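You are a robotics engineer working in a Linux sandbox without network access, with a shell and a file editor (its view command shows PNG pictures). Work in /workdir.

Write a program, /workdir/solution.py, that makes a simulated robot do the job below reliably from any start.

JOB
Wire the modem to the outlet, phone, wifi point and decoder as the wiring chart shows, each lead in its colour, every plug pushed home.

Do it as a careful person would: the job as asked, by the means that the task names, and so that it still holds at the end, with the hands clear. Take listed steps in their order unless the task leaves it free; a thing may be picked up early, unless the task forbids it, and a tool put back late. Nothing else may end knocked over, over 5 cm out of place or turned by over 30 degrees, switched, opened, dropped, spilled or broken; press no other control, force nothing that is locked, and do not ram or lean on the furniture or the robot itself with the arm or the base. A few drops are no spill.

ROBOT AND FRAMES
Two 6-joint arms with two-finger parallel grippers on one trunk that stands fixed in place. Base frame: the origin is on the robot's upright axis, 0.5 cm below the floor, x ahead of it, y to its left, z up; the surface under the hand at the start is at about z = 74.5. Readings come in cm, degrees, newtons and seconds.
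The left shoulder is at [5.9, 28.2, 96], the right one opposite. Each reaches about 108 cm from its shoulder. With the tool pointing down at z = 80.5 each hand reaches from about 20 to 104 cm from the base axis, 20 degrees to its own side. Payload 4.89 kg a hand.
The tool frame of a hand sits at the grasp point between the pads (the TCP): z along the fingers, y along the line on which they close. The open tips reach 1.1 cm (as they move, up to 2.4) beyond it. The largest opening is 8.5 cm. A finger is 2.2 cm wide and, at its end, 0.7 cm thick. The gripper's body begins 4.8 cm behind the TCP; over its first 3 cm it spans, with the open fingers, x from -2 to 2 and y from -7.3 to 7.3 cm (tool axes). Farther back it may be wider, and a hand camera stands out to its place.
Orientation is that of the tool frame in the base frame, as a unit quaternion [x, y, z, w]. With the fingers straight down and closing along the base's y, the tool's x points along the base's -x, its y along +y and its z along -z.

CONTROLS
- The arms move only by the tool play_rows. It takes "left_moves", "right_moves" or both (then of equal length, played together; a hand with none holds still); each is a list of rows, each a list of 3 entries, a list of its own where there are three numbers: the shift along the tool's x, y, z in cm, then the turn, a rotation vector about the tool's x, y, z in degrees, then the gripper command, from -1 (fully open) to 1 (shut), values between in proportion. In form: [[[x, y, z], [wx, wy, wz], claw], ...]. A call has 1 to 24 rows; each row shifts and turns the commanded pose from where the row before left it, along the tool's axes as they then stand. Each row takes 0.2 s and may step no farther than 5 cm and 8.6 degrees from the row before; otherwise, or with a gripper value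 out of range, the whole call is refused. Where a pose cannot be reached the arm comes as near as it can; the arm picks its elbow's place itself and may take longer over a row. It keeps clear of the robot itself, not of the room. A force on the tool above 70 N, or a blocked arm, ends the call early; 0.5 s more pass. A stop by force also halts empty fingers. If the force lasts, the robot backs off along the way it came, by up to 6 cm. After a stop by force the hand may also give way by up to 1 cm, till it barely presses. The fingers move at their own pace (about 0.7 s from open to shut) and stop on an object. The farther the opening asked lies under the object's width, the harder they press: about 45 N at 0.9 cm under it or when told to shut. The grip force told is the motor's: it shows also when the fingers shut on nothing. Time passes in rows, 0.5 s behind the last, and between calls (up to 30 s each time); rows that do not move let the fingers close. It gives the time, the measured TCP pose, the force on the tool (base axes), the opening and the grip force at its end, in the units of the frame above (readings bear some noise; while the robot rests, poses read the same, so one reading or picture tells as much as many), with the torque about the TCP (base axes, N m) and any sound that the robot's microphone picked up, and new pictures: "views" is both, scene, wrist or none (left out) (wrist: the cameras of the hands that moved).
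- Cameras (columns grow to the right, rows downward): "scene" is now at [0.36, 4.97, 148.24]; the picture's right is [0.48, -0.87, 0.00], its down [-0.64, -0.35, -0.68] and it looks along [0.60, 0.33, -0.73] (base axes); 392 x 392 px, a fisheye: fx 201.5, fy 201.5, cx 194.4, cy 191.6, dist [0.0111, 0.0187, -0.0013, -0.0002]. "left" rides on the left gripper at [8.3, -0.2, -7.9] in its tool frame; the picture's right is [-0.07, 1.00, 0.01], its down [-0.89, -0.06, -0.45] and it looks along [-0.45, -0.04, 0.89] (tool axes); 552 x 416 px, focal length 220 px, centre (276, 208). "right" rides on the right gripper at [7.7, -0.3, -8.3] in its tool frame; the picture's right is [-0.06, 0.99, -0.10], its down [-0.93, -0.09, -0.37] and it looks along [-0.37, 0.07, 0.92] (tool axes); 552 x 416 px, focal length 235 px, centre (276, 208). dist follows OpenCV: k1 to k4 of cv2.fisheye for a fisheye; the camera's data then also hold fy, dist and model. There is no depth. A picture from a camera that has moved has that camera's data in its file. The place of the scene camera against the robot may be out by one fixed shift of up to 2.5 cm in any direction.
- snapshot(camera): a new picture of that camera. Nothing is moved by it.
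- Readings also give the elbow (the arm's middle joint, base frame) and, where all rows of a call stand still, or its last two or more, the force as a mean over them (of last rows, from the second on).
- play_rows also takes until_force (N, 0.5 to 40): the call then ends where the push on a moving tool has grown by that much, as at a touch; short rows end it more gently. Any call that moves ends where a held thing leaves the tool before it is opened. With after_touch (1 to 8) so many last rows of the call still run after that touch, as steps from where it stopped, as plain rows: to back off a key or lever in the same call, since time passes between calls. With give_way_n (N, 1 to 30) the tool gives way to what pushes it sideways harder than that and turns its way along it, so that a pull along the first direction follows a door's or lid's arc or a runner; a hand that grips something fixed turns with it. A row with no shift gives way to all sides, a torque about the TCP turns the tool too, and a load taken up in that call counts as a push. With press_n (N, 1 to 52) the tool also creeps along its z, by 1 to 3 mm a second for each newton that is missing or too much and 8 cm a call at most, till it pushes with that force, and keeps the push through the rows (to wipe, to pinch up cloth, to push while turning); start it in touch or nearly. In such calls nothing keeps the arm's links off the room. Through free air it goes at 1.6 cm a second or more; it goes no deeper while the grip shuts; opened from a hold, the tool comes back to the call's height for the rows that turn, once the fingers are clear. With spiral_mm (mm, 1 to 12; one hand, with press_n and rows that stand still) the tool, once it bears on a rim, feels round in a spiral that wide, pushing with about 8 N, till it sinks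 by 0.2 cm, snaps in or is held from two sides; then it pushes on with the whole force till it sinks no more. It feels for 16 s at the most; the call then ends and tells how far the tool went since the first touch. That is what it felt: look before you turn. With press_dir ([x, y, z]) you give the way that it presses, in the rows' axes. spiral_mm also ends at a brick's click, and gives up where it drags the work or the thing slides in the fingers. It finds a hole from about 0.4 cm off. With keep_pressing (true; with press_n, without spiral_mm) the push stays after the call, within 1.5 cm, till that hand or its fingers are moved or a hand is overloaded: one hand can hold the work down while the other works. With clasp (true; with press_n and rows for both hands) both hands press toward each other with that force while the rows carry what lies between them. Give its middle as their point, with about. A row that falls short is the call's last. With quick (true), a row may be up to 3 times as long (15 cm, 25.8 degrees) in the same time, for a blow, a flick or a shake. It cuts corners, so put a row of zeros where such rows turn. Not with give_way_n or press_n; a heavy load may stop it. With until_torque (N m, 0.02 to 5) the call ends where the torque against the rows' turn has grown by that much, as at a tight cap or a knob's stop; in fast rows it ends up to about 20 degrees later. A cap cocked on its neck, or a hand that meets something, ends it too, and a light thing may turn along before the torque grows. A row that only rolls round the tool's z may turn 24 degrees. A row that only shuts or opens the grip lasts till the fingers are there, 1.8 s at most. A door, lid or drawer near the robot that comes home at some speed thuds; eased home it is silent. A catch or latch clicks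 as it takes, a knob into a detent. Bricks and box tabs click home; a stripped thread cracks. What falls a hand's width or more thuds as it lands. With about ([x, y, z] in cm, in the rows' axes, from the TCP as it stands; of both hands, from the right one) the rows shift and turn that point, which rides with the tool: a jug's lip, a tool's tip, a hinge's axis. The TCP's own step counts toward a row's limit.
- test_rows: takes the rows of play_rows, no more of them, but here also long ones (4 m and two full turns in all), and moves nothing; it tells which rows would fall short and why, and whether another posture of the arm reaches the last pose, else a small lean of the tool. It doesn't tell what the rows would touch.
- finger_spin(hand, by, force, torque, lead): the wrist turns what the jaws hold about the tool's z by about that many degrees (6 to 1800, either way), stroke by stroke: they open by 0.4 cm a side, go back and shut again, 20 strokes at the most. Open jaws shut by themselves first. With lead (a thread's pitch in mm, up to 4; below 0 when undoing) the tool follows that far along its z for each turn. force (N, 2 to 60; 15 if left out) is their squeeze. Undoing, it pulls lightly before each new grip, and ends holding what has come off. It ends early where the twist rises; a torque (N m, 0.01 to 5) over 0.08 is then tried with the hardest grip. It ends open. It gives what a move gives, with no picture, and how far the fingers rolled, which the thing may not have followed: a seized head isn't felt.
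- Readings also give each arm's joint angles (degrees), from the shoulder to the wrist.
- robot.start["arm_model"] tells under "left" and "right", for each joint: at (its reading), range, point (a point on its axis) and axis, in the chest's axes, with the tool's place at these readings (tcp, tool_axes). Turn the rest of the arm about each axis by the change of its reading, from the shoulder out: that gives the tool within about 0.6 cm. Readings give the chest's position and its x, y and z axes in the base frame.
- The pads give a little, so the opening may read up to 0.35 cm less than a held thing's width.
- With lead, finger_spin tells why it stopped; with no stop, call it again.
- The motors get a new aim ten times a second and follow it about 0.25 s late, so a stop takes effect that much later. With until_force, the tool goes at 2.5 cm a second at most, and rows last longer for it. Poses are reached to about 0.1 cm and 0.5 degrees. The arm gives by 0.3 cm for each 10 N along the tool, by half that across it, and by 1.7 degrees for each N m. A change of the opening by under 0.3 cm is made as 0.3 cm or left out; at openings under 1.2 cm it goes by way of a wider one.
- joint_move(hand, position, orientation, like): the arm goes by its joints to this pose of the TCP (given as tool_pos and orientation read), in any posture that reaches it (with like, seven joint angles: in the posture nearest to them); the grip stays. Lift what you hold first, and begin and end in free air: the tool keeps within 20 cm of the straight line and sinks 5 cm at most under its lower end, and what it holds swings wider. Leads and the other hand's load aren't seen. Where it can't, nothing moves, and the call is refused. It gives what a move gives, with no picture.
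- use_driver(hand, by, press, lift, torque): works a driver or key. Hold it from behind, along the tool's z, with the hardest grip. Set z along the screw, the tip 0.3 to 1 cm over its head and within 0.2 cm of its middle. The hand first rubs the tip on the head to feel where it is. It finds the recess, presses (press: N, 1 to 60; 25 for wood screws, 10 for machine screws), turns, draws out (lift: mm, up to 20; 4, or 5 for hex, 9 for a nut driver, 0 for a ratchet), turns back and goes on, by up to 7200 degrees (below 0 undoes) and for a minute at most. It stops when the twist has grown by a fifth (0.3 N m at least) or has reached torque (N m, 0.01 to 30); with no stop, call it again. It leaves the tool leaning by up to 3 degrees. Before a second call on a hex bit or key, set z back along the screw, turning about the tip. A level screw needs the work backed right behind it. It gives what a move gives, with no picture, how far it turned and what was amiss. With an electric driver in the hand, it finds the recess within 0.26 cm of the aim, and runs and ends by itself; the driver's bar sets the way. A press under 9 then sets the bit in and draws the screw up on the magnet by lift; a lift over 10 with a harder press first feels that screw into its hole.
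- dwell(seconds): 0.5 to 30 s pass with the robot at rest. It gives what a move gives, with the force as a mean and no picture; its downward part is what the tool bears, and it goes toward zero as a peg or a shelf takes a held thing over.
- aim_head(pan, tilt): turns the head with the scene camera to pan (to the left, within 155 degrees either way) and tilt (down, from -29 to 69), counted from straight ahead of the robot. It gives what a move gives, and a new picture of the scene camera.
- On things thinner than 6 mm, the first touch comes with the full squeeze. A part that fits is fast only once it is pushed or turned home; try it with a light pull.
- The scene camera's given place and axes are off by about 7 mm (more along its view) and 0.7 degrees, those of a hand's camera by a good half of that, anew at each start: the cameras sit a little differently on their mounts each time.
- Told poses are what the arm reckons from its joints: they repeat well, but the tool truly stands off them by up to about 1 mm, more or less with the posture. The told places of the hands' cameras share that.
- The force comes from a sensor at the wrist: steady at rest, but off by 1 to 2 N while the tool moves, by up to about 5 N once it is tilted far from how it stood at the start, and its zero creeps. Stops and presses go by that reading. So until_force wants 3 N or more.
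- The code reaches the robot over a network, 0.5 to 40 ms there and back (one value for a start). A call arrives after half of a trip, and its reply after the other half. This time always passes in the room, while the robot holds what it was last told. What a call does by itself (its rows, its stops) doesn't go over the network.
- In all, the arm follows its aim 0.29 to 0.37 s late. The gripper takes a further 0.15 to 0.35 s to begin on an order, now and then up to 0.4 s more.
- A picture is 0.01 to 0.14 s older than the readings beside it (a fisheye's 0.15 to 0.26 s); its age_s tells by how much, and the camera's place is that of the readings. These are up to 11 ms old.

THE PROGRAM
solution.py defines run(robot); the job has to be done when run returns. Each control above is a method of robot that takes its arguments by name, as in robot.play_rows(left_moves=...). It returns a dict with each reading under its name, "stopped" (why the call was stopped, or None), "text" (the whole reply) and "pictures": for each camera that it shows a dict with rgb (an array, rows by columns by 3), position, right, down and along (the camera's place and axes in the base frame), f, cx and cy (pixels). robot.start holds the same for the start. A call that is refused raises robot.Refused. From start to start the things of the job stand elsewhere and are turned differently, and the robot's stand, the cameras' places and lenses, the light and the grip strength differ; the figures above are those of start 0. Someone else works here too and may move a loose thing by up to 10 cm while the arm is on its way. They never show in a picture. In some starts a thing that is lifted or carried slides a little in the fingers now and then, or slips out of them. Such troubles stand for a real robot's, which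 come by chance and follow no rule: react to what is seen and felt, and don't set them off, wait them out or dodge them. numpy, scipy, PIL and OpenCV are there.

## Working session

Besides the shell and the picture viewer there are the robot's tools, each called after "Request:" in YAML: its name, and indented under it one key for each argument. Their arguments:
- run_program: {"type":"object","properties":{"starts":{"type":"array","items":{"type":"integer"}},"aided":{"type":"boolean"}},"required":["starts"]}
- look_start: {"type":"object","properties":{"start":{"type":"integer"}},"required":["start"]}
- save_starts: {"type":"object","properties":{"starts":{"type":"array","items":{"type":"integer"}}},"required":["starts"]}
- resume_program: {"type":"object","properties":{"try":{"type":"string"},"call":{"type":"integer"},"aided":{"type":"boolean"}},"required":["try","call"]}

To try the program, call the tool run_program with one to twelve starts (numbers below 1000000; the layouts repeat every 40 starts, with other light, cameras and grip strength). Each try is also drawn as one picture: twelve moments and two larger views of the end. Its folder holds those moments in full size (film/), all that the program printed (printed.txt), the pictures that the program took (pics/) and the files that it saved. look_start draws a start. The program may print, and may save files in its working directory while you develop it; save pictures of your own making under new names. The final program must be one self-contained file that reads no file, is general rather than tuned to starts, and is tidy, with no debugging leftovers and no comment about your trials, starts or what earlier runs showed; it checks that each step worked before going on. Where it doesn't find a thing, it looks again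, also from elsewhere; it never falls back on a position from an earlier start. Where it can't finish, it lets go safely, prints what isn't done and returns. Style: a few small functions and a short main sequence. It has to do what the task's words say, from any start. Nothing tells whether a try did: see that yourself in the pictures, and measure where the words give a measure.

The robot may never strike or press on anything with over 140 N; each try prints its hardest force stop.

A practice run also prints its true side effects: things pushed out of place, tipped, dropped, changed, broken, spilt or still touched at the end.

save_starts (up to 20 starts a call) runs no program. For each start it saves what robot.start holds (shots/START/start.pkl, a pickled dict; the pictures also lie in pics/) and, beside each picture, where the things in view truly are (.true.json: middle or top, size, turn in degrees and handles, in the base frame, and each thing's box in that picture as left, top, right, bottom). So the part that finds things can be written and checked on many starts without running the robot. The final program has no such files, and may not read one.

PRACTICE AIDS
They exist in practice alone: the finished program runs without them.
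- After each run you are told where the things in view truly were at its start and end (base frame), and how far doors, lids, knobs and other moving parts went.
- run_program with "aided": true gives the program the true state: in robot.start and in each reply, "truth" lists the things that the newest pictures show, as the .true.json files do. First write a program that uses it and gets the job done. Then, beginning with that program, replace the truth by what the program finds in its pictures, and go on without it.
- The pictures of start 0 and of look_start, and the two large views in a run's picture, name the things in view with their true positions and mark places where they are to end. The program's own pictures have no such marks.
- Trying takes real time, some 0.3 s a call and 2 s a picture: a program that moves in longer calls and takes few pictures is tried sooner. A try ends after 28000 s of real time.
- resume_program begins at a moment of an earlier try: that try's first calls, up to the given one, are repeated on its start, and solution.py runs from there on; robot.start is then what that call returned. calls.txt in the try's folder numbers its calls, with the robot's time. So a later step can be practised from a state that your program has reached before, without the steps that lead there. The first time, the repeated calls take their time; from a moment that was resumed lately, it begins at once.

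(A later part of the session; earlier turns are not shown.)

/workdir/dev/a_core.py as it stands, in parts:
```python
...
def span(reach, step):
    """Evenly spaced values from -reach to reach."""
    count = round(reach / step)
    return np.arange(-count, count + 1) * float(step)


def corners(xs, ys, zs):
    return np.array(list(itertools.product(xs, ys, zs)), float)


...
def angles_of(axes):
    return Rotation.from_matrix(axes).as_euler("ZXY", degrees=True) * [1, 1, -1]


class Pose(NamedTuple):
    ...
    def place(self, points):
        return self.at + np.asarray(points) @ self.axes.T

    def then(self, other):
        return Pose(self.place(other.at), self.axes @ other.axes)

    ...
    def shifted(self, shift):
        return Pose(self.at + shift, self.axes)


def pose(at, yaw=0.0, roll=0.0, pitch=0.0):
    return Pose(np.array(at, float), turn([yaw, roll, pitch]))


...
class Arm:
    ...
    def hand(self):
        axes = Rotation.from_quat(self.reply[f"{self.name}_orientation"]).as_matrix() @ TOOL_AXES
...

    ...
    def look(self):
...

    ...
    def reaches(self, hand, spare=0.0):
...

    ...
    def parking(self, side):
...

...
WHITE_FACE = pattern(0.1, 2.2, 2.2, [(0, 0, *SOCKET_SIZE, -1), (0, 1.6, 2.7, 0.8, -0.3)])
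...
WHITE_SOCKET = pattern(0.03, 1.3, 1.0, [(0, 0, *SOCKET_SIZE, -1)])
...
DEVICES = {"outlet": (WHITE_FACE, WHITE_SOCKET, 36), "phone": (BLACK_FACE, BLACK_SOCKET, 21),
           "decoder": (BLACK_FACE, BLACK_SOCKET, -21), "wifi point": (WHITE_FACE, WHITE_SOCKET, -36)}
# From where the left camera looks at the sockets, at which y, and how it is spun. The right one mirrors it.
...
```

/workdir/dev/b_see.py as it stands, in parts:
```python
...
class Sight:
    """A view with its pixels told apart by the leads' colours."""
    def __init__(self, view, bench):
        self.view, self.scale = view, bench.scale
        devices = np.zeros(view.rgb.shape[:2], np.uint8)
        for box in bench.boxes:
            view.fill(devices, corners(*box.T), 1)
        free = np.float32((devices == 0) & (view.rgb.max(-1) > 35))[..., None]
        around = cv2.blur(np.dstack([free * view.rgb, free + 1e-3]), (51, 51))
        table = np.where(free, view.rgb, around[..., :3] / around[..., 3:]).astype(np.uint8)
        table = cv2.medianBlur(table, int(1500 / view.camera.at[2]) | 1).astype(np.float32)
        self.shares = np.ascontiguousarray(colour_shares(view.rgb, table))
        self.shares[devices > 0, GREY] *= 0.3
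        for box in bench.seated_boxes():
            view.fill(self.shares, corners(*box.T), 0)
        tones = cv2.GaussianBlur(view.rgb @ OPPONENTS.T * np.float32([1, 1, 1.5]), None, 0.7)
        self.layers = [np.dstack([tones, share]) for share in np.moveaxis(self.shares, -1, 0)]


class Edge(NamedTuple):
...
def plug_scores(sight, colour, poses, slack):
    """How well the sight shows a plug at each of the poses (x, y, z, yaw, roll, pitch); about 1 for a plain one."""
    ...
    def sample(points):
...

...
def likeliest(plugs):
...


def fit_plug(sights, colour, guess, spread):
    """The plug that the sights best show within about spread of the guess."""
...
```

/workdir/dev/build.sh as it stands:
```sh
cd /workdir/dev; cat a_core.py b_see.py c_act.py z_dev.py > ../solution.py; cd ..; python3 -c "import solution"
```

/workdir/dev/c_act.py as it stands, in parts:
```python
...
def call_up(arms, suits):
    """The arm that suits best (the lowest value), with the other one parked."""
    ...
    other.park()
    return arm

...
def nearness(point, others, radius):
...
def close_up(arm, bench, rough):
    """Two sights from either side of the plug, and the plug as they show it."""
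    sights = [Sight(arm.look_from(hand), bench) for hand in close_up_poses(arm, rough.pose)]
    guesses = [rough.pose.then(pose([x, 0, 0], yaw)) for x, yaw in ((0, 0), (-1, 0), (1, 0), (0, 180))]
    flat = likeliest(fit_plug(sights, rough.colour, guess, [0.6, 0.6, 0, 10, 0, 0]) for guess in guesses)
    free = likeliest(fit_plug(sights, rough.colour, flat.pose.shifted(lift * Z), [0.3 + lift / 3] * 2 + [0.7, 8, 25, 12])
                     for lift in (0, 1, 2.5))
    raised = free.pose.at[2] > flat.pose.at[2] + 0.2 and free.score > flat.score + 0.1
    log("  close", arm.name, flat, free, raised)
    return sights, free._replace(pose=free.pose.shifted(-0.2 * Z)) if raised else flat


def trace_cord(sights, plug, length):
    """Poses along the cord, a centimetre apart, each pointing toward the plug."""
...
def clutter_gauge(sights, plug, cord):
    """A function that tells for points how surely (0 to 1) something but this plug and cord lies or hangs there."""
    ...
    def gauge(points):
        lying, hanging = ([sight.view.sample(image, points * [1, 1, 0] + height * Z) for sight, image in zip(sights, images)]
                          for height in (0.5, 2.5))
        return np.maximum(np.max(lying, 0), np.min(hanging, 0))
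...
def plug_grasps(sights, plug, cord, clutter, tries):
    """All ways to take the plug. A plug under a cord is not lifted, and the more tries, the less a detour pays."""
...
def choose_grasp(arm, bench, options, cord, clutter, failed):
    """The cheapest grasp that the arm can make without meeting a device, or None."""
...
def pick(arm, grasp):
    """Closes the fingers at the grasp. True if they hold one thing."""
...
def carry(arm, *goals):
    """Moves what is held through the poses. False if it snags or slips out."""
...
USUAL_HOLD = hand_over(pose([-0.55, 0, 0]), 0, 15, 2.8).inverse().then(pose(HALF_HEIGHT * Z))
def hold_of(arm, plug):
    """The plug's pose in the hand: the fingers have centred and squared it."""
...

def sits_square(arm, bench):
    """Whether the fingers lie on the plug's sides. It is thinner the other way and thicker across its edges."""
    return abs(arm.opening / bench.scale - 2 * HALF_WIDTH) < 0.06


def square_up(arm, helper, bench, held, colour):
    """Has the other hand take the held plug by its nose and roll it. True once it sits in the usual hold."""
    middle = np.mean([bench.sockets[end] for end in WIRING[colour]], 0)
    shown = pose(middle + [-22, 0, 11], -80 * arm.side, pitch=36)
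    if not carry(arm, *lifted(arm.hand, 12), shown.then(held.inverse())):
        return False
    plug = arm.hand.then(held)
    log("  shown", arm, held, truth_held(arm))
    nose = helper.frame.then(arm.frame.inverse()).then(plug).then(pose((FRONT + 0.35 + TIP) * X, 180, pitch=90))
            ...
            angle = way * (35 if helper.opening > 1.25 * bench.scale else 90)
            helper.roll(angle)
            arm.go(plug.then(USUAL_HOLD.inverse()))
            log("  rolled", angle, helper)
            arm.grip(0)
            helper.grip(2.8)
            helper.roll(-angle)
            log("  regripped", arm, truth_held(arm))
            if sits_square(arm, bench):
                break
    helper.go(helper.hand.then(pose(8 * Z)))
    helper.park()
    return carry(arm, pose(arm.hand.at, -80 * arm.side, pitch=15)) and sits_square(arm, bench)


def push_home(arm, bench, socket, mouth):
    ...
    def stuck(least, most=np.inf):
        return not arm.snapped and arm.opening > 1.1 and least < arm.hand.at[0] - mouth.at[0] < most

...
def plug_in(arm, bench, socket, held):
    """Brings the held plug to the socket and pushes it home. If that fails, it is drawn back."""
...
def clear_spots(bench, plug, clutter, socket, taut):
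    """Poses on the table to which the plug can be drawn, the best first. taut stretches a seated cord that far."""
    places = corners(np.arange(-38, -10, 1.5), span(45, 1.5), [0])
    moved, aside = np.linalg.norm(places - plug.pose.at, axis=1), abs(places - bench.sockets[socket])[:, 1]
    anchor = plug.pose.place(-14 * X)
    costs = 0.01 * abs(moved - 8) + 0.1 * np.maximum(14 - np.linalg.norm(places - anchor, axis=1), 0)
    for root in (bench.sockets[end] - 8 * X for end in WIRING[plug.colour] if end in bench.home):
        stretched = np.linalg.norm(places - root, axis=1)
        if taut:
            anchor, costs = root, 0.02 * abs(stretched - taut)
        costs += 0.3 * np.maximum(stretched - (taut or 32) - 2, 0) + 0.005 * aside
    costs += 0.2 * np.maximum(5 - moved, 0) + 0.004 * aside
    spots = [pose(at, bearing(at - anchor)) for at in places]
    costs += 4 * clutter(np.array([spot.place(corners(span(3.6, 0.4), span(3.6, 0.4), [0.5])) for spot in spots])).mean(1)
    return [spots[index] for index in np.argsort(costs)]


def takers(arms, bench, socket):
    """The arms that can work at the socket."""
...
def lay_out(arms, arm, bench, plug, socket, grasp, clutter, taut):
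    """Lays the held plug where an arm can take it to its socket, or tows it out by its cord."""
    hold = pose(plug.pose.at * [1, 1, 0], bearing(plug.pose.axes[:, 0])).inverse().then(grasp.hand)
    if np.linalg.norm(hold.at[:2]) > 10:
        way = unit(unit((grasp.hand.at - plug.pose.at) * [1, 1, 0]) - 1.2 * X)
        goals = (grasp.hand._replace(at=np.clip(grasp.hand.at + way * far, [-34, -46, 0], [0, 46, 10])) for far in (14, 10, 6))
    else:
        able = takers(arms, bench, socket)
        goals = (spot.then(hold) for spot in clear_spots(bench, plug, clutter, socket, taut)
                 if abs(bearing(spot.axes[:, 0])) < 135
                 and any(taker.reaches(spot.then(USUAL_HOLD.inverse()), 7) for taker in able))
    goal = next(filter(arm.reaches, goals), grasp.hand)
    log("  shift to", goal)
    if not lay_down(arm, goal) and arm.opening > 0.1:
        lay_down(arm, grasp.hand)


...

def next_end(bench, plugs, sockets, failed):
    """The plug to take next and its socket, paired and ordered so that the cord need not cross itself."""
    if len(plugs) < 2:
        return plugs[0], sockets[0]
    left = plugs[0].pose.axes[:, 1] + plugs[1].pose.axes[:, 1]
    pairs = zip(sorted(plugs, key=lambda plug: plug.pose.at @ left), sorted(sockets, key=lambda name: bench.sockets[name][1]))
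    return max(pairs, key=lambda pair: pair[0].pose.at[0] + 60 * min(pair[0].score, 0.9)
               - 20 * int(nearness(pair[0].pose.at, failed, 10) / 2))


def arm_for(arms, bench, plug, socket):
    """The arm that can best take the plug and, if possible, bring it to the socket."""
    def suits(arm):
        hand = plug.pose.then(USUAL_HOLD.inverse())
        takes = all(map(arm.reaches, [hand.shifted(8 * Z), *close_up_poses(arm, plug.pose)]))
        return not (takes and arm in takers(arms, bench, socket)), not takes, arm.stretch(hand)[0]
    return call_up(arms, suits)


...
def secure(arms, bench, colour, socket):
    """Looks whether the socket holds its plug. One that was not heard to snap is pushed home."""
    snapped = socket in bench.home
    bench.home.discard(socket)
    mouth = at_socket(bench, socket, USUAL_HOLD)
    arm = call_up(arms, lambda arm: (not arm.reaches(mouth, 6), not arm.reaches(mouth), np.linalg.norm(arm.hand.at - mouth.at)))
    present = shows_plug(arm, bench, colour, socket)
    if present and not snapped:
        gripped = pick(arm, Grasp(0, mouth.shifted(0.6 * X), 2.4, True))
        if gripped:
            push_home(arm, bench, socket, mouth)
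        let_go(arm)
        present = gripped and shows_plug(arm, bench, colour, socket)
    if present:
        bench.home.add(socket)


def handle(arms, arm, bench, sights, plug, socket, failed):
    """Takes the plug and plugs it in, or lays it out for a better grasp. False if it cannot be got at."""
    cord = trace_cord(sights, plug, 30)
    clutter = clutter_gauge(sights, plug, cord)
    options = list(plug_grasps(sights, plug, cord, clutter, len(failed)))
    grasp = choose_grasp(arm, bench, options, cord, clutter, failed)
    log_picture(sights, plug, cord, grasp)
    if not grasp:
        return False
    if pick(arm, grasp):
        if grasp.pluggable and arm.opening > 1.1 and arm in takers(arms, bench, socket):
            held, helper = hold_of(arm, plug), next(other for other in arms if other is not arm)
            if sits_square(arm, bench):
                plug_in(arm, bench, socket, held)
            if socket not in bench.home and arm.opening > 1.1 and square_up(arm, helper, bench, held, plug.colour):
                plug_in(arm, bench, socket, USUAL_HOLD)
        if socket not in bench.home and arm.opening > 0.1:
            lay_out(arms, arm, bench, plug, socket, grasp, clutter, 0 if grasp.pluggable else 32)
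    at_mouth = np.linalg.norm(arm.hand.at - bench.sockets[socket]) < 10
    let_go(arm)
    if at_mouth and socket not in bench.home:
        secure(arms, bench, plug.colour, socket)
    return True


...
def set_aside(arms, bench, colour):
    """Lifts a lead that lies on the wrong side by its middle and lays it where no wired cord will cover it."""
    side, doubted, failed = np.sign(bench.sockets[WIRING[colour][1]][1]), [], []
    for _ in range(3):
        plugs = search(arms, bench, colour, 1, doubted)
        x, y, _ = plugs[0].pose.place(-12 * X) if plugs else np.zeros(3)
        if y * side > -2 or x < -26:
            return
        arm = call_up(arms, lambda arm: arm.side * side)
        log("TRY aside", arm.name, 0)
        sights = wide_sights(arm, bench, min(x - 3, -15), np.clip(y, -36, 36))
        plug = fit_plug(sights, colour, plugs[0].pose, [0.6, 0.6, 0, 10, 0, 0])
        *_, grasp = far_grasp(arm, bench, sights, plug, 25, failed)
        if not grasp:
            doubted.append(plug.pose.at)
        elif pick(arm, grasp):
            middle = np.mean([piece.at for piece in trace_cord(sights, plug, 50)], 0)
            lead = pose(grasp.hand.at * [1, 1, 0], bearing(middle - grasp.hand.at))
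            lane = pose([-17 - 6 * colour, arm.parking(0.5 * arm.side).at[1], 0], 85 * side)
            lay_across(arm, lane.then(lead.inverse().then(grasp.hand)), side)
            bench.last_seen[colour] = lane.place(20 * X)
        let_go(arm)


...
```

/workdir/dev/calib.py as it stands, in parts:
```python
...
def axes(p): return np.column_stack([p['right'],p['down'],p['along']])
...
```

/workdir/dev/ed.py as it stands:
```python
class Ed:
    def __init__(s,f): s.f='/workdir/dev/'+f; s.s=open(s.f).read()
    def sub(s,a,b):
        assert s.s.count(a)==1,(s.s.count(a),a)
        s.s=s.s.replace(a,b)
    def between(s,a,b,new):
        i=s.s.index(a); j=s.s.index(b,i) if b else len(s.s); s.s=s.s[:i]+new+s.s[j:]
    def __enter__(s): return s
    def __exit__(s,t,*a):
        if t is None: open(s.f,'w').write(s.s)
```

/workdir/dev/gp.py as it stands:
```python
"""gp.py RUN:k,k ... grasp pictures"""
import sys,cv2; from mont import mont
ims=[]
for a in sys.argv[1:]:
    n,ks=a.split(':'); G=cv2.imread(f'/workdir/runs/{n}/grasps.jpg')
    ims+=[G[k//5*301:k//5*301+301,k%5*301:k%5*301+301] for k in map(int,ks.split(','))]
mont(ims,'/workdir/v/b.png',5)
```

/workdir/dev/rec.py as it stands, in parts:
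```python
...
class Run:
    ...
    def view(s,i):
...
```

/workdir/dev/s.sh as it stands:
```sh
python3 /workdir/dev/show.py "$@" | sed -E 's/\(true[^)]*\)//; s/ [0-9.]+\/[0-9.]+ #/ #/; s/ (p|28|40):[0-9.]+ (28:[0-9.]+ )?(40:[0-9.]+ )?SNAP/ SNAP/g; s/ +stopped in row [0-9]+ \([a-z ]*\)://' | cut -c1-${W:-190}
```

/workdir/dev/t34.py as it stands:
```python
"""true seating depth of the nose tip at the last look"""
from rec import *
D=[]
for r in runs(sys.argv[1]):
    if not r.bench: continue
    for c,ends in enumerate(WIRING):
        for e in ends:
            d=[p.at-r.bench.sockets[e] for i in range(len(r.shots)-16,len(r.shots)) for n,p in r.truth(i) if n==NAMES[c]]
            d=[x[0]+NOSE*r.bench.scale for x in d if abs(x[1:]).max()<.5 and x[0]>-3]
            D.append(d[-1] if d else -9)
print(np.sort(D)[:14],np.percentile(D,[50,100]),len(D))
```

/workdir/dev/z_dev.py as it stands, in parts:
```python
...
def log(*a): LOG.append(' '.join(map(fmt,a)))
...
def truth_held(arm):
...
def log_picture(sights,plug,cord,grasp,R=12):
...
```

View /workdir/v/a.png

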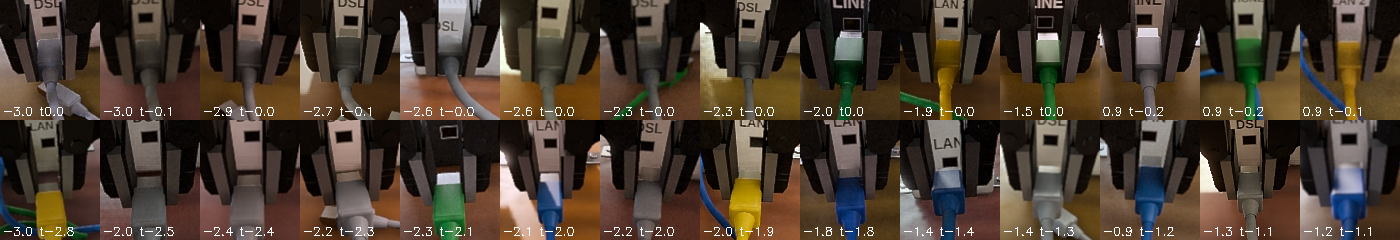

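```bash
cd /workdir/dev; cp a_core.py b_see.py c_act.py z_dev.py old/; python3 - <<'E'
from ed import Ed
with Ed('b_see.py') as e:
    e.sub("int(1500 / view.camera.at[2]) | 1","int(1500 / max(view.camera.at[2], 10)) | 1")
with Ed('c_act.py') as e:
    e.sub('def square_up(','''def slid_back(arm, bench, plug):
    """Lifts the plug a little and looks whether it has slid too far back in the fingers to go home."""
    held = hold_of(arm, plug)
    carry(arm, arm.hand.shifted(3.5 * Z))
    expected, shifts = arm.hand.then(held), np.arange(-3, 1, 0.1)
    poses = np.array([[*expected.place(shift * X), *angles_of(expected.axes)] for shift in shifts])
    shift = shifts[plug_scores(Sight(arm.look(), bench), plug.colour, poses, 0.05).argmax()]
    log("  slid", shift, held, truth_held(arm))
    return shift < -1


def square_up(''')
    e.between('def handle(','    at_mouth =','''def deliver(arms, arm, bench, plug, socket):
    """Plugs in the plug that has just been picked up, squaring it up in the fingers if need be."""
    held, helper = hold_of(arm, plug), next(other for other in arms if other is not arm)
    if sits_square(arm, bench):
        plug_in(arm, bench, socket, held)
    if socket not in bench.home and arm.opening > 1.1 and square_up(arm, helper, bench, held, plug.colour):
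        plug_in(arm, bench, socket, USUAL_HOLD)


def handle(arms, arm, bench, sights, plug, socket, failed):
    """Takes the plug and plugs it in, or lays it out for a better grasp. False if it cannot be got at."""
    cord = trace_cord(sights, plug, 30)
    clutter = clutter_gauge(sights, plug, cord)
    options = list(plug_grasps(sights, plug, cord, clutter, len(failed)))
    grasp = choose_grasp(arm, bench, options, cord, clutter, failed)
    log_picture(sights, plug, cord, grasp)
    if not grasp:
        return False
    if pick(arm, grasp):
        held = hold_of(arm, plug)
        ready = grasp.pluggable and holds_body(arm) and arm in takers(arms, bench, socket)
        if ready and not (grasp.run_up and slid_back(arm, bench, held, plug.colour)):
            deliver(arms, arm, bench, socket, held, plug.colour)
        if socket not in bench.home and arm.opening > 0.1:
            lay_out(arms, arm, bench, plug, socket, grasp, clutter, 0 if grasp.pluggable else 32)
''')
    e.between('def deliver(','    if sits_square(arm, bench):\n        plug_in','''def deliver(arms, arm, bench, socket, held, colour):
    """Plugs in the held plug, squaring it up in the fingers if need be."""
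    helper = next(other for other in arms if other is not arm)
''')
    e.sub("arm.opening > 1.1 and square_up(arm, helper, bench, held, plug.colour)","holds_body(arm) and square_up(arm, helper, bench, held, colour)")
    e.sub("return not arm.snapped and arm.opening > 1.1 and","return not arm.snapped and holds_body(arm) and")
    e.sub('''def slid_back(arm, bench, plug):''','''def slid_back(arm, bench, held, colour):''')
    e.sub('''    held = hold_of(arm, plug)
    carry(arm, arm.hand.shifted(3.5''','''    carry(arm, arm.hand.shifted(3.5''')
    e.sub("bench), plug.colour, poses, 0.05)","bench), colour, poses, 0.05)")
    e.sub('def sits_square(','''def holds_body(arm):
    """Whether the shut fingers hold something thicker than a cord or a plug's boot."""
    return arm.opening > 1.1


def sits_square(''')
    e.between('def next_end(','def arm_for','''def next_end(bench, plugs, sockets, failed):
    """The plug to take next and its socket, paired so that the cord need not cross itself.

    The one nearer the devices goes first, unless the other lies near the table's edge or is plainer to get at.
    """
    def merit(pair):
        plug = pair[0]
        return abs(plug.pose.at[0] + 39) + 60 * min(plug.score, 0.9) - 20 * int(nearness(plug.pose.at, failed, 10) / 2)

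    if len(plugs) < 2:
        return plugs[0], sockets[0]
    left = plugs[0].pose.axes[:, 1] + plugs[1].pose.axes[:, 1]
    return max(zip(sorted(plugs, key=lambda plug: plug.pose.at @ left),
                   sorted(sockets, key=lambda name: bench.sockets[name][1])), key=merit)


''')
    e.sub("[-17 - 6 * colour, arm.parking(0.5 * arm.side).at[1], 0], 85 * side)","[-17 - 6 * colour, arm.parking(0.5 * arm.side).at[1], 0], 80 * side)")
    e.sub('''    free = likeliest(fit_plug(sights, rough.colour, flat.pose.shifted(lift * Z), [0.3 + lift / 3] * 2 + [0.7, 8, 25, 12])
                     for lift in (0, 1, 2.5))''','''    free = likeliest(fit_plug(sights, rough.colour, flat.pose.shifted(lift * Z), [spread, spread, 0.7, 8, 25, 12])
                     for lift, spread in ((0, 0.3), (1, 0.6), (2.5, 1.1)))''')
    e.sub('''        lying, hanging = ([sight.view.sample(image, points * [1, 1, 0] + height * Z) for sight, image in zip(sights, images)]
                          for height in (0.5, 2.5))''','''        lying, hanging = ([sight.view.sample(image, points * [1, 1, 0] + height * Z)
                           for sight, image in zip(sights, images)] for height in (0.5, 2.5))''')
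    e.sub('''        goals = (grasp.hand._replace(at=np.clip(grasp.hand.at + way * far, [-34, -46, 0], [0, 46, 10])) for far in (14, 10, 6))''','''        goals = (grasp.hand._replace(at=np.clip(grasp.hand.at + way * far, [-34, -46, 0], [0, 46, 10]))
                 for far in (14, 10, 6))''')
    e.sub('''    costs += 4 * clutter(np.array([spot.place(corners(span(3.6, 0.4), span(3.6, 0.4), [0.5])) for spot in spots])).mean(1)''','''    patch = corners(span(3.6, 0.4), span(3.6, 0.4), [0.5])
    costs += 4 * clutter(np.array([spot.place(patch) for spot in spots])).mean(1)''')
    e.sub('''    arm = call_up(arms, lambda arm: (not arm.reaches(mouth, 6), not arm.reaches(mouth), np.linalg.norm(arm.hand.at - mouth.at)))''','''    arm = call_up(arms, lambda arm: (not arm.reaches(mouth, 6), not arm.reaches(mouth),
                                     np.linalg.norm(arm.hand.at - mouth.at)))''')
with Ed('a_core.py') as e:
    e.sub('''"wifi point": (WHITE_FACE, WHITE_SOCKET, -36)}''','''"wifi point": (WHITE_FACE, WHITE_SOCKET, -36)}''')
E
awk 'length>120{print FILENAME":"FNR": "$0}' a_core.py b_see.py c_act.py; sh build.sh; python3 -m pyflakes ../solution.py 2>&1 | head
```

```text
a_core.py:217:         camera = Pose(np.array(eye, float), np.column_stack([right, np.cross(along, right), along]) @ turn([spin, 0, 0]))
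python3.13: No module named pyflakes
```

Request:
run_program:
  starts: [86,48,54,64,65,66,67,68,69,70,71,72]
  aided: true

```text
start 86: the program ran to its end; ended at 1220 s after 507 calls; force stops 0; side effects: none; picture: runs/022_start86/film.png
truly, at the start (base frame, cm): grey lead middle [76.1, -33.7, 73.8]; grey plug middle [75.3, -19.5, 74.2], turned 7.0 degrees; grey plug middle [78.0, -19.1, 74.2], turned -3.0 degrees; green lead middle [58.7, 12.2, 73.8]; green plug middle [55.8, -3.0, 74.2], turned 175.0 degrees; green plug middle [62.4, -1.5, 74.2], turned -179.0 degrees; blue lead middle [70.2, -14.1, 73.8]; blue plug middle [69.5, -1.0, 74.2], turned 26.0 degrees; blue plug middle [79.8, -2.9, 74.2], turned 3.0 degrees; yellow lead middle [62.4, 28.5, 73.9]; yellow plug middle [60.6, 13.6, 74.2], turned -173.0 degrees; yellow plug middle [68.7, 14.9, 74.2], turned -175.0 degrees
truly, at the end (base frame, cm): grey lead middle [65.8, 20.2, 75.2]; grey plug middle [77.3, 35.6, 76.9], turned -86.0 degrees; grey plug middle [79.0, 6.2, 76.9], turned -88.0 degrees; green lead middle [65.1, 11.7, 75.0]; green plug middle [79.3, 2.2, 76.9], turned -87.0 degrees; green plug middle [78.1, 21.7, 76.9], turned -87.0 degrees; blue lead middle [72.3, -19.5, 75.4]; blue plug middle [81.3, -36.2, 76.9], turned -88.0 degrees; blue plug middle [79.5, -1.8, 76.9], turned -86.0 degrees; yellow lead middle [72.8, -13.1, 75.0]; yellow plug middle [80.6, -21.2, 76.9], turned -87.0 degrees
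All eight plugs are home.
truly wifi point tries 22

start 48: the program ran to its end; ended at 1079 s after 479 calls; force stops 0; side effects: none; picture: runs/022_start48/film.png
truly, at the start (base frame, cm): grey lead middle [72.4, -29.2, 76.7]; grey plug middle [68.8, -15.4, 73.9], turned -1.0 degrees; grey plug middle [72.4, -18.1, 73.9], turned 17.0 degrees; green lead middle [56.6, 5.7, 73.5]; green plug middle [45.2, -5.5, 73.9], turned 141.0 degrees; green plug middle [56.4, -9.1, 73.9], turned 154.0 degrees; blue lead middle [59.4, -43.2, 73.5]; blue plug middle [56.7, -28.6, 73.9], turned 7.0 degrees; blue plug middle [59.8, -28.9, 73.9], turned 1.0 degrees; yellow lead middle [64.3, 21.5, 73.5]; yellow plug middle [68.3, 8.4, 73.9], turned -149.0 degrees; yellow plug middle [70.8, 7.6, 73.9], turned -159.0 degrees
truly, at the end (base frame, cm): grey lead middle [69.1, 11.8, 76.3]; grey plug middle [76.9, 25.9, 76.8], turned -94.0 degrees; green lead middle [61.3, 3.0, 74.8]; green plug middle [75.8, 12.0, 76.8], turned -94.0 degrees; blue lead middle [63.7, -28.0, 75.2]; blue plug middle [71.0, -45.8, 76.8], turned -96.0 degrees; yellow lead middle [58.8, -21.7, 75.0]; yellow plug middle [72.2, -30.9, 76.8], turned -95.0 degrees
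All eight plugs are home.
truly - tries 14

start 54: the program ran to its end; ended at 720 s after 318 calls; force stops 0; side effects: none; picture: runs/022_start54/film.png
truly, at the start (base frame, cm): grey lead middle [75.0, -39.0, 74.2]; grey plug middle [71.9, -25.2, 74.5], turned -7.0 degrees; grey plug middle [81.4, -24.4, 74.5], turned -18.0 degrees; green lead middle [70.0, 3.2, 74.2]; green plug middle [69.5, -10.4, 74.5], turned -167.0 degrees; green plug middle [74.3, -11.5, 74.5], turned -172.0 degrees; blue lead middle [63.9, -40.1, 74.2]; blue plug middle [59.2, -26.7, 74.5], turned -2.0 degrees; blue plug middle [63.1, -25.3, 74.5], turned 20.0 degrees; yellow lead middle [74.4, 15.3, 74.2]; yellow plug middle [72.8, 0.7, 74.5], turned -178.0 degrees; yellow plug middle [77.2, 0.9, 74.5], turned -178.0 degrees
truly, at the end (base frame, cm): grey lead middle [74.6, 6.9, 75.4]; grey plug middle [88.8, 19.9, 77.2], turned -97.0 degrees; green lead middle [72.0, -1.7, 75.5]; green plug middle [84.4, -13.3, 77.2], turned -98.0 degrees; blue lead middle [70.4, -32.8, 75.4]; blue plug middle [83.8, -17.2, 77.2], turned -97.0 degrees; blue plug middle [79.0, -51.4, 77.2], turned -98.0 degrees; yellow lead middle [68.4, -26.6, 75.5]; yellow plug middle [81.1, -36.6, 77.2], turned -98.0 degrees; yellow plug middle [83.3, -21.2, 77.2], turned -98.0 degrees
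All eight plugs are home.
truly - tries 10

start 64: the program ran to its end; ended at 701 s after 311 calls; force stops 0; side effects: none; picture: runs/022_start64/film.png
truly, at the start (base frame, cm): grey lead middle [76.6, -34.4, 73.6]; grey plug middle [69.6, -21.4, 74.0], turned 34.0 degrees; grey plug middle [77.1, -20.4, 74.0], turned 44.0 degrees; green lead middle [67.1, 10.8, 73.8]; green plug middle [55.0, 2.3, 74.0], turned 122.0 degrees; green plug middle [59.9, -2.0, 74.0], turned 146.0 degrees; blue lead middle [53.8, -40.6, 73.6]; blue plug middle [55.6, -25.8, 74.0], turned -21.0 degrees; blue plug middle [62.9, -28.6, 74.0], turned -25.0 degrees; yellow lead middle [68.5, -0.4, 73.6]; yellow plug middle [66.9, -14.4, 74.0], turned -178.0 degrees; yellow plug middle [69.1, -15.3, 74.0], turned 175.0 degrees
truly, at the end (base frame, cm): grey lead middle [68.8, 9.9, 75.0]; grey plug middle [81.5, 23.4, 76.7], turned -92.0 degrees; green lead middle [67.0, 0.5, 74.7]; green plug middle [81.0, 9.4, 76.7], turned -92.0 degrees; blue lead middle [68.1, -30.8, 74.9]; blue plug middle [80.1, -14.1, 76.7], turned -92.0 degrees; blue plug middle [78.5, -48.5, 76.7], turned -93.0 degrees; yellow lead middle [65.6, -24.4, 75.0]; yellow plug middle [79.2, -33.6, 76.7], turned -92.0 degrees; yellow plug middle [79.9, -18.1, 76.7], turned -92.0 degrees
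All eight plugs are home.
truly - tries 10

start 65: the program ran to its end; ended at 1400 s after 599 calls; force stops 0; side effects: none; picture: runs/022_start65/film.png
truly, at the start (base frame, cm): grey lead middle [72.5, -29.2, 74.1]; grey plug middle [81.2, -17.9, 74.3], turned -49.0 degrees; grey plug middle [78.0, -16.0, 74.2], turned -13.0 degrees; green lead middle [66.9, 12.4, 73.8]; green plug middle [60.8, -1.5, 74.2], turned 166.0 degrees; green plug middle [73.6, -2.2, 74.2], turned -173.0 degrees; blue lead middle [73.7, -25.8, 74.0]; blue plug middle [62.8, -15.6, 74.2], turned 39.0 degrees; blue plug middle [66.6, -13.1, 74.2], turned 40.0 degrees; yellow lead middle [71.5, 28.1, 73.8]; yellow plug middle [74.6, 13.4, 74.2], turned -175.0 degrees; yellow plug middle [79.8, 17.7, 74.2], turned 176.0 degrees
truly, at the end (base frame, cm): grey lead middle [76.1, 14.5, 76.0]; grey plug middle [82.2, 34.4, 77.0], turned 94.0 degrees; green lead middle [70.3, 7.6, 75.4]; green plug middle [82.9, 20.4, 77.0], turned -85.0 degrees; blue lead middle [76.6, -20.9, 75.3]; blue plug middle [86.3, -37.4, 77.0], turned -87.0 degrees; yellow lead middle [76.2, -8.1, 75.8]; yellow plug middle [85.4, -22.4, 77.1], turned -87.0 degrees
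All eight plugs are home.
truly - tries 29

start 66: the program ran to its end; ended at 737 s after 332 calls; force stops 0; side effects: none; picture: runs/022_start66/film.png
truly, at the start (base frame, cm): grey lead middle [77.5, -29.9, 75.0]; grey plug middle [72.9, -16.0, 75.4], turned 19.0 degrees; grey plug middle [77.3, -15.3, 75.4], turned 14.0 degrees; green lead middle [48.9, 15.1, 75.0]; green plug middle [53.3, 0.2, 75.4], turned -145.0 degrees; green plug middle [61.7, 6.9, 75.4], turned -140.0 degrees; blue lead middle [55.3, -27.3, 75.0]; blue plug middle [63.4, -13.7, 75.4], turned -39.0 degrees; blue plug middle [69.0, -22.2, 75.4], turned -46.0 degrees; yellow lead middle [72.5, 20.5, 75.0]; yellow plug middle [63.7, 9.2, 75.4], turned 158.0 degrees; yellow plug middle [69.5, 5.3, 75.4], turned 161.0 degrees
truly, at the end (base frame, cm): grey lead middle [67.0, 16.2, 76.3]; grey plug middle [78.2, 31.6, 78.1], turned -85.0 degrees; grey plug middle [80.5, 2.3, 78.1], turned -86.0 degrees; green lead middle [66.4, 7.0, 76.3]; green plug middle [80.8, -1.8, 78.1], turned -86.0 degrees; green plug middle [79.3, 17.6, 78.1], turned -86.0 degrees; blue lead middle [71.2, -23.7, 76.3]; blue plug middle [83.6, -40.2, 78.1], turned -87.0 degrees; yellow lead middle [68.0, -18.5, 76.3]; yellow plug middle [82.5, -25.2, 78.1], turned -86.0 degrees
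All eight plugs are home.
truly - tries 11

start 67: the program ran to its end; ended at 887 s after 384 calls; force stops 0; side effects: none; picture: runs/022_start67/film.png
truly, at the start (base frame, cm): grey lead middle [74.3, -31.9, 75.1]; grey plug middle [76.7, -16.1, 75.5], turned -14.0 degrees; grey plug middle [83.5, -21.6, 75.5], turned -17.0 degrees; green lead middle [64.8, 1.9, 75.2]; green plug middle [62.1, -12.9, 75.5], turned 175.0 degrees; green plug middle [66.1, -12.0, 75.5], turned 173.0 degrees; blue lead middle [53.5, -34.4, 75.1]; blue plug middle [60.9, -21.0, 75.7], turned -8.0 degrees; blue plug middle [62.6, -25.3, 75.5], turned -17.0 degrees; yellow lead middle [79.1, 3.6, 75.1]; yellow plug middle [75.3, -10.6, 75.5], turned 178.0 degrees; yellow plug middle [78.0, -10.5, 75.5], turned 159.0 degrees
truly, at the end (base frame, cm): grey lead middle [75.0, 6.5, 76.6]; grey plug middle [89.3, 19.4, 78.2], turned -98.0 degrees; green lead middle [72.5, -1.8, 76.3]; green plug middle [87.3, 5.5, 78.2], turned -99.0 degrees; blue lead middle [70.5, -32.5, 76.5]; blue plug middle [83.8, -17.7, 78.2], turned -98.0 degrees; blue plug middle [78.5, -51.8, 78.2], turned -99.0 degrees; yellow lead middle [68.3, -26.8, 76.5]; yellow plug middle [80.9, -37.0, 78.2], turned -99.0 degrees; yellow plug middle [83.2, -21.6, 78.2], turned -99.0 degrees
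All eight plugs are home.
truly - tries 13

start 68: the program ran to its end; ended at 846 s after 349 calls; force stops 0; side effects: none; picture: runs/022_start68/film.png
truly, at the start (base frame, cm): grey lead middle [64.5, -37.4, 75.1]; grey plug middle [66.7, -21.3, 75.2], turned 23.0 degrees; grey plug middle [67.1, -28.1, 75.0], turned 23.0 degrees; green lead middle [58.7, 3.6, 74.7]; green plug middle [52.6, -9.4, 75.0], turned 174.0 degrees; green plug middle [62.3, -11.8, 75.0], turned -172.0 degrees; blue lead middle [55.7, -28.6, 74.7]; blue plug middle [51.1, -15.3, 75.0], turned 7.0 degrees; blue plug middle [56.0, -13.5, 75.0], turned 3.0 degrees; yellow lead middle [77.1, 6.7, 74.7]; yellow plug middle [64.8, -1.6, 75.0], turned 134.0 degrees; yellow plug middle [70.6, -7.0, 75.0], turned 142.0 degrees
truly, at the end (base frame, cm): grey lead middle [73.7, 2.4, 76.7]; grey plug middle [84.8, 14.8, 77.8], turned -103.0 degrees; green lead middle [66.2, -4.6, 75.9]; green plug middle [81.6, 1.1, 77.8], turned -103.0 degrees; blue lead middle [61.1, -35.9, 75.9]; blue plug middle [76.1, -21.6, 77.8], turned -103.0 degrees; blue plug middle [67.8, -55.1, 77.7], turned -105.0 degrees; yellow lead middle [64.0, -29.7, 76.0]; yellow plug middle [71.5, -40.6, 77.8], turned -104.0 degrees; yellow plug middle [75.1, -25.5, 77.8], turned -104.0 degrees
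All eight plugs are home.
truly wifi point tries 12

start 69: the program ran to its end; ended at 864 s after 384 calls; force stops 0; side effects: none; picture: runs/022_start69/film.png
truly, at the start (base frame, cm): grey lead middle [66.9, -20.9, 73.9]; grey plug middle [65.8, -6.2, 74.2], turned -12.0 degrees; grey plug middle [76.5, -8.2, 74.2], turned -27.0 degrees; green lead middle [66.7, 12.1, 74.0]; green plug middle [59.6, -0.7, 74.2], turned 160.0 degrees; green plug middle [63.7, -2.4, 74.2], turned 159.0 degrees; blue lead middle [47.0, -18.5, 73.9]; blue plug middle [52.9, -5.0, 74.2], turned -31.0 degrees; blue plug middle [57.8, -8.3, 74.2], turned -34.0 degrees; yellow lead middle [69.5, 14.4, 74.3]; yellow plug middle [73.5, -0.5, 74.3], turned -159.0 degrees; yellow plug middle [78.1, 3.6, 74.2], turned -167.0 degrees
truly, at the end (base frame, cm): grey lead middle [71.1, 10.9, 75.3]; grey plug middle [86.5, 22.5, 77.0], turned -102.0 degrees; grey plug middle [80.0, -6.2, 77.0], turned -104.0 degrees; green lead middle [68.0, 2.7, 75.1]; green plug middle [79.1, -10.2, 77.0], turned -103.0 degrees; green plug middle [83.4, 8.8, 77.0], turned -103.0 degrees; blue lead middle [63.3, -28.5, 75.2]; blue plug middle [78.2, -14.1, 77.0], turned -102.0 degrees; blue plug middle [70.4, -47.7, 77.0], turned -104.0 degrees; yellow lead middle [61.8, -22.7, 75.3]; yellow plug middle [73.9, -33.1, 77.0], turned -103.0 degrees; yellow plug middle [77.3, -18.1, 77.0], turned -103.0 degrees
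All eight plugs are home.
truly wifi point tries 13

start 70: the program ran to its end; ended at 933 s after 374 calls; force stops 0; side effects: none; picture: runs/022_start70/film.png
truly, at the start (base frame, cm): grey lead middle [63.8, -30.5, 75.3]; grey plug middle [65.2, -15.0, 75.6], turned -12.0 degrees; grey plug middle [72.2, -18.9, 75.6], turned -16.0 degrees; green lead middle [51.7, 9.1, 75.3]; green plug middle [44.5, -4.7, 75.6], turned 173.0 degrees; green plug middle [54.8, -5.3, 75.6], turned 172.0 degrees; blue lead middle [56.2, -23.2, 75.3]; blue plug middle [54.6, -9.9, 75.6], turned -18.0 degrees; blue plug middle [59.2, -7.9, 75.6], turned -4.0 degrees; yellow lead middle [69.7, 15.4, 75.3]; yellow plug middle [65.6, 1.1, 75.6], turned 161.0 degrees; yellow plug middle [69.2, 2.0, 75.6], turned 149.0 degrees
truly, at the end (base frame, cm): grey lead middle [63.0, 8.6, 76.5]; grey plug middle [76.9, 21.8, 78.3], turned -96.0 degrees; green lead middle [60.7, 0.1, 76.6]; green plug middle [75.3, 7.9, 78.3], turned -97.0 degrees; blue lead middle [59.1, -31.2, 76.6]; blue plug middle [68.0, -49.6, 78.3], turned -98.0 degrees; yellow lead middle [57.0, -26.2, 76.6]; yellow plug middle [70.0, -34.7, 78.3], turned -97.0 degrees; yellow plug middle [71.9, -19.2, 78.3], turned -97.0 degrees
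All eight plugs are home.
truly - tries 12

start 71: the program ran to its end; ended at 846 s after 364 calls; force stops 0; side effects: none; picture: runs/022_start71/film.png
truly, at the start (base frame, cm): grey lead middle [79.4, -21.0, 74.9]; grey plug middle [68.5, -10.9, 75.3], turned 36.0 degrees; grey plug middle [75.1, -6.5, 75.3], turned 29.0 degrees; green lead middle [61.4, 3.3, 74.9]; green plug middle [57.0, -9.9, 75.3], turned 172.0 degrees; green plug middle [60.3, -11.8, 75.3], turned 175.0 degrees; blue lead middle [67.1, -27.5, 74.9]; blue plug middle [55.7, -16.3, 75.3], turned 37.0 degrees; blue plug middle [66.5, -12.8, 75.3], turned 32.0 degrees; yellow lead middle [77.9, 22.2, 74.9]; yellow plug middle [75.6, 8.8, 75.3], turned -171.0 degrees; yellow plug middle [81.0, 7.1, 75.3], turned -163.0 degrees
truly, at the end (base frame, cm): grey lead middle [74.2, 9.4, 76.2]; grey plug middle [87.0, 24.0, 78.0], turned -91.0 degrees; green lead middle [72.7, 0.9, 76.2]; green plug middle [86.7, 10.0, 78.0], turned -91.0 degrees; blue lead middle [74.6, -30.2, 76.0]; blue plug middle [85.0, -47.9, 78.0], turned -93.0 degrees; yellow lead middle [78.2, -20.3, 76.6]; yellow plug middle [85.5, -32.9, 78.0], turned -92.0 degrees; yellow plug middle [85.9, -17.4, 78.0], turned -91.0 degrees
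All eight plugs are home.
truly - tries 13

start 72: the program ran to its end; ended at 925 s after 407 calls; force stops 0; side effects: none; picture: runs/022_start72/film.png
truly, at the start (base frame, cm): grey lead middle [73.5, -12.0, 74.8]; grey plug middle [72.6, 2.1, 75.2], turned -13.0 degrees; grey plug middle [79.2, 2.1, 75.2], turned -29.0 degrees; green lead middle [63.3, 25.3, 74.8]; green plug middle [55.7, 12.1, 75.2], turned 161.0 degrees; green plug middle [60.9, 11.3, 75.2], turned 153.0 degrees; blue lead middle [48.3, -9.7, 74.8]; blue plug middle [54.9, 5.6, 75.2], turned -33.0 degrees; blue plug middle [62.6, -5.7, 75.2], turned -47.0 degrees; yellow lead middle [70.5, 12.3, 74.8]; yellow plug middle [65.8, -1.5, 75.2], turned 143.0 degrees; yellow plug middle [69.6, -2.1, 75.2], turned 167.0 degrees
truly, at the end (base frame, cm): grey lead middle [73.0, 21.3, 76.3]; grey plug middle [88.3, 33.3, 78.0], turned -101.0 degrees; grey plug middle [82.1, 4.7, 78.0], turned -103.0 degrees; green lead middle [70.0, 13.7, 76.1]; green plug middle [81.2, 0.6, 78.0], turned -102.0 degrees; green plug middle [85.3, 19.7, 78.0], turned -104.0 degrees; blue lead middle [65.6, -17.8, 76.2]; blue plug middle [80.3, -3.4, 78.0], turned -102.0 degrees; blue plug middle [72.9, -37.0, 78.0], turned -103.0 degrees; yellow lead middle [65.1, -12.4, 76.4]; yellow plug middle [79.4, -7.4, 78.0], turned -103.0 degrees; yellow plug middle [76.2, -22.4, 78.1], turned -102.0 degrees
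All eight plugs are home.
truly wifi point tries 13
```

```bash
cd /workdir; grep -h "^  slid" runs/022*/log.txt | awk '{split($3,a,","); split($4,b,","); printf "%.1f/%.1f ", $2, b[1]-a[1]}'; echo; for s in 65 86; do W=140 sh dev/s.sh 022_start$s; done; cd dev; python3 t33.py '022_*' | cut -d'|' -f4 | tr '\n' ';'; python3 t34.py '02[12]_*'
```

```text
0.9/0.0 -1.7/-1.6 
0 s1 aside l #0
1 s1 aside l #1
2 s1 aside l #2
3 s3 DSL r 0.75@-5.1,-16.8,0.7/-141 cov0.20 body #3 op1.52 HELD 0.5,-0.0,-2.5/0,0,-8 true 0.5,-0.0,-2.4/180,0,2 p:-0.5 s:-0.57 p:-0.36 s:-0.
4 s4 outlet r 0.74@1.8,-12.1,0.7/23 cord #4 op0.41 shift -21.9,-18.0,2.6/15,0,5
5 s4 DSL r 1.15@-12.5,-15.4,0.7/18 body #5 op1.48 HELD 0.6,-0.0,-2.3/0,0,-15 true 0.5,-0.1,-2.2/180,0,15 SNAP
6 s1 outlet r 1.01@-23.4,-20.9,0.7/109 body #6 op1.48 shift -22.9,6.3,2.7/96,0,15
7 s2 outlet l 0.95@-11.1,6.7,1.4/-137,-22,24 body #7 !blocked -10.4,7.5,3.6/-128,1,15 F[ 1 -1  0] op2.1 the force on the tool changed
8 s1 outlet l 0.84@-10.5,7.3,0.7/-125 body #8 op1.48 HELD 1.1,-0.0,-2.4/0,0,-15 true 1.3,-0.0,-2.4/180,0,14 SNAP
9 s1 aside l #9
10 s1 aside l #10
11 s2 aside l #11
12 s2 phone l 1.16@-14.1,-3.3,0.7/-90 body #12 op1.48 SNAP
13 s1 PHONE l 1.05@-22.5,5.1,0.7/-89 cov0.16 body #13 op1.48 SNAP
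14 s1 aside l #14
15 s1 aside l #15
16 s2 aside l #16
17 s1 wifi point r 1.13@-26.7,-7.3,0.7/175 body-slide #17 op2.59
18 s1 wifi point l 1.23@-23.6,-6.0,0.7/-154 body #18 op1.48 shift -19.4,-12.5,2.7/-124,0,15
19 s1 LAN 1 r 1.25@-23.5,-12.6,0.7/-143 body #19 op1.48 SNAP
20 s1 wifi point r 1.25@-25.0,-7.6,0.7/-137 body #20 op1.48 SNAP
21 s1 LAN 2 l 1.13@-4.4,18.9,0.7/-95 cov0.08 cord #21 op1.48 shift -16.6,-3.3,2.7/70,0,30 !carry stopped -5.0,16.9,6.0/85,0,30 F[ 0 -1  0] o
22 s1 LAN 2 l 1.07@-4.1,17.8,0.7/-86 body-slide #22 op1.52 shift -15.6,-0.5,2.9/-107,10,8 !carry stopped -4.6,18.5,6.4/-87,10,8 F[ 1  0 -3] 
23 s1 LAN 2 l 0.97@-3.9,17.9,0.7/-87 body #23 op1.48 shift -15.6,-0.5,2.9/-108,10,8 !carry stopped -4.4,18.6,6.2/-87,10,8 F[ 1 -1  0] op1.5 
24 s1 LAN 2 l 1.08@-3.9,18.0,1.2/-85,3,-18 body #24 op1.48 shift -15.6,-0.6,3.2/-107,10,8
25 s1 LAN 2 r 0.97@-8.9,3.5,0.7/-75 cov1.61 cord #25 op0.67 shift -13.4,-2.4,2.6/-94,0,5
26 s1 LAN 2 r 1.31@-13.8,-5.8,0.7/-105 body #26 op1.48 SNAP
27 s1 decoder l 1.14@-18.0,-5.8,2.1/-167,-4,-46 body #27 op1.48 shift -20.9,-20.2,4.3/-128,0,15
28 s1 decoder r 1.17@-15.5,-14.0,2.0/-148,1,-47 body #28 op1.48 HELD 0.3,-0.0,-2.6/0,0,-62 true 0.4,0.0,-2.4/0,0,-66 SNAP
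0 s1 aside l cord #0 op0.39
1 s5 DSL r 1.06@-3.4,-19.3,0.7/83 cord #1 op0.39 shift -15.3,-38.1,2.6/-97,0,5
2 s1 DSL r 1.15@-14.0,-27.4,0.7/86 cord #2 op0.44 shift -19.5,-34.8,2.6/96,0,5
3 s1 DSL r 1.08@-11.9,-26.3,0.7/85 body #3 op1.4 SNAP
4 s9 outlet r 1.06@-42.6,-13.1,0.7/-173 body #4 op1.4 shift -30.0,5.2,2.9/96,10,8
5 s1 outlet l 1.05@-31.9,6.5,0.7/128 body #5 op1.45 SNAP
6 s5 phone l 1.21@-15.0,15.4,0.7/-80 body #6 op1.45 !carry stopped -15.2,16.6,7.3/-80,0,15 F[2 0 0] op0.0 the held thing left the to
7 s2 phone l 1.18@-14.7,14.9,0.7/-77 body #7 op1.45 HELD 0.5,0.0,-2.3/0,0,-15 true 0.6,-0.1,-2.0/0,0,-12 p:0.04 s:0.83 SNAP
8 s3 PHONE l 1.20@-26.8,11.6,0.7/-98 body #8 op1.4 SNAP
9 s2 wifi point r 1.19@-0.7,-2.3,0.7/86 cord #9 op0.44 shift -13.2,-5.7,2.6/82,0,5
10 s1 wifi point r 1.18@-14.7,0.5,0.7/120 body-slide #10 op2.53
11 s1 wifi point r 1.21@-12.4,-1.5,0.7/124 body-slide #11 op2.48
12 s1 wifi point r 1.20@-11.2,-5.0,0.7/111 body #12 !blocked -10.5,-6.6,3.4/111,0,15 F[-1 -1  1] op2.1 the force on the tool change
13 s1 wifi point r 1.18@-10.0,-3.5,0.7/126 body-slide #13 op2.55
14 s1 wifi point r 1.11@-7.8,-5.4,0.7/122 body-slide #14 op2.48
15 s1 wifi point r 1.10@-5.5,-7.4,0.7/127 body-slide #15 op2.32
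16 s1 wifi point r 1.16@-4.1,-10.6,0.7/108 cov0.47 body #16 !blocked -3.5,-12.2,3.5/108,0,15 F[-1 -1  0] op2.1 the force on the tool change
17 s1 wifi point r 1.08@-2.8,-9.3,0.7/122 cord #17 op0.39 shift -8.2,-8.1,2.6/113,0,5
18 s1 wifi point r 1.22@-3.9,-8.0,0.7/106 body #18 op1.45 SNAP
19 s1 LAN 1 r 1.25@-13.4,-14.5,0.7/119 body #19 op1.45 SNAP
20 s1 decoder r 1.26@-45.0,-0.8,0.7/-109 body #20 op1.4 SNAP
21 s3 LAN 2 r 1.06@-37.6,-17.0,0.7/171 body #21 op1.4 SNAP
 -36,3 -40,2; -36,5 -40,5; -30,9 -34,6; -4,19 -10,15; -35,2 -41,5; -35,5 -38,4; -38,5 -41,7; -29,-1 -36,-1; -28,5 -36,5; -38,5 -46,8; -39,-13 -45,-11; -40,-2 -45,-1;[1.   1.02 1.05 1.07 1.1  1.11 1.11 1.11 1.11 1.12 1.12 1.13 1.13 1.15] [1.26 1.53] 192
```

```bash
cd /workdir/dev; python3 gp.py 022_start65:0,1,3,9,17 022_start86:10,11,13,14,15; grep -n -A22 "picture 3$" ../runs/022_start65/log.txt | cut -c1-170 | grep -v survey
```

```text
24:  picture 3
25-  gripped -4.67,-15.92,3.05/-142,10,8 F[0 0 3] op1.52  
26-  in hand 0.50,-0.00,-2.49/-0,0,-8 0.53,-0.02,-2.36/180,0,2
27-  pushed [-0.5   0.26 -0.27] -3.76,6.42,5.66/-0,-0,7 F[-12   0   0] op1.48  
28-  spiral [-0.57 -0.04  0.22] -3.83,6.13,6.15/1,-1,8 F[-7  1 -2] op1.48  
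29-  pushed [-0.36 -0.01  0.22] -3.63,6.16,6.15/1,-1,7 F[-12   1  -4] op1.48  
30-  spiral [-0.32  0.02  0.69] -3.59,6.19,6.62/1,-4,9 F[-12   0   0] op1.48  
31-  shown -22.31,18.78,16.00/80,0,45 F[ 1 -1  1] op1.48   0.50,-0.00,-2.49/-0,0,-8 0.57,-0.06,-2.24/179,1,2
32-  rolled 35 -21.49,23.78,16.79/-123,28,48 F[ 3  0 -2] op1.44  
33-  regripped -22.40,18.81,15.52/80,0,51 F[-2 -2  0] op2.0   0.65,-0.15,-2.11/164,19,8
34-  rolled -90 -21.52,23.83,16.80/-10,-54,-0 F[ 3  0 -1] op0.89  
35-  regripped -22.28,18.62,15.55/80,0,51 F[ 3 -3  0] op1.52   0.66,-0.07,-2.47/-103,-50,-32
36-  shift to -22.68,-36.59,2.94/-134,10,8
41-TRY outlet right 308.70
42-  close right grey:0.74@1.80,-12.06,0.69/23,0,-0(true 0.97,-12.40,0.71/-156,0,1) grey:0.78@1.16,-12.31,1.06/21,-26,2(true 0.97,-12.40,0.71/-156,0,1) False
43-  covered 0.00
44-  grasp 0.81 0.84 -8.13,-15.74,2.59/15,0,5 2.00 False 0.00
45-  picture 4
46-  gripped -8.11,-15.71,2.62/15,-0,5 F[0 0 0] op0.41  
```

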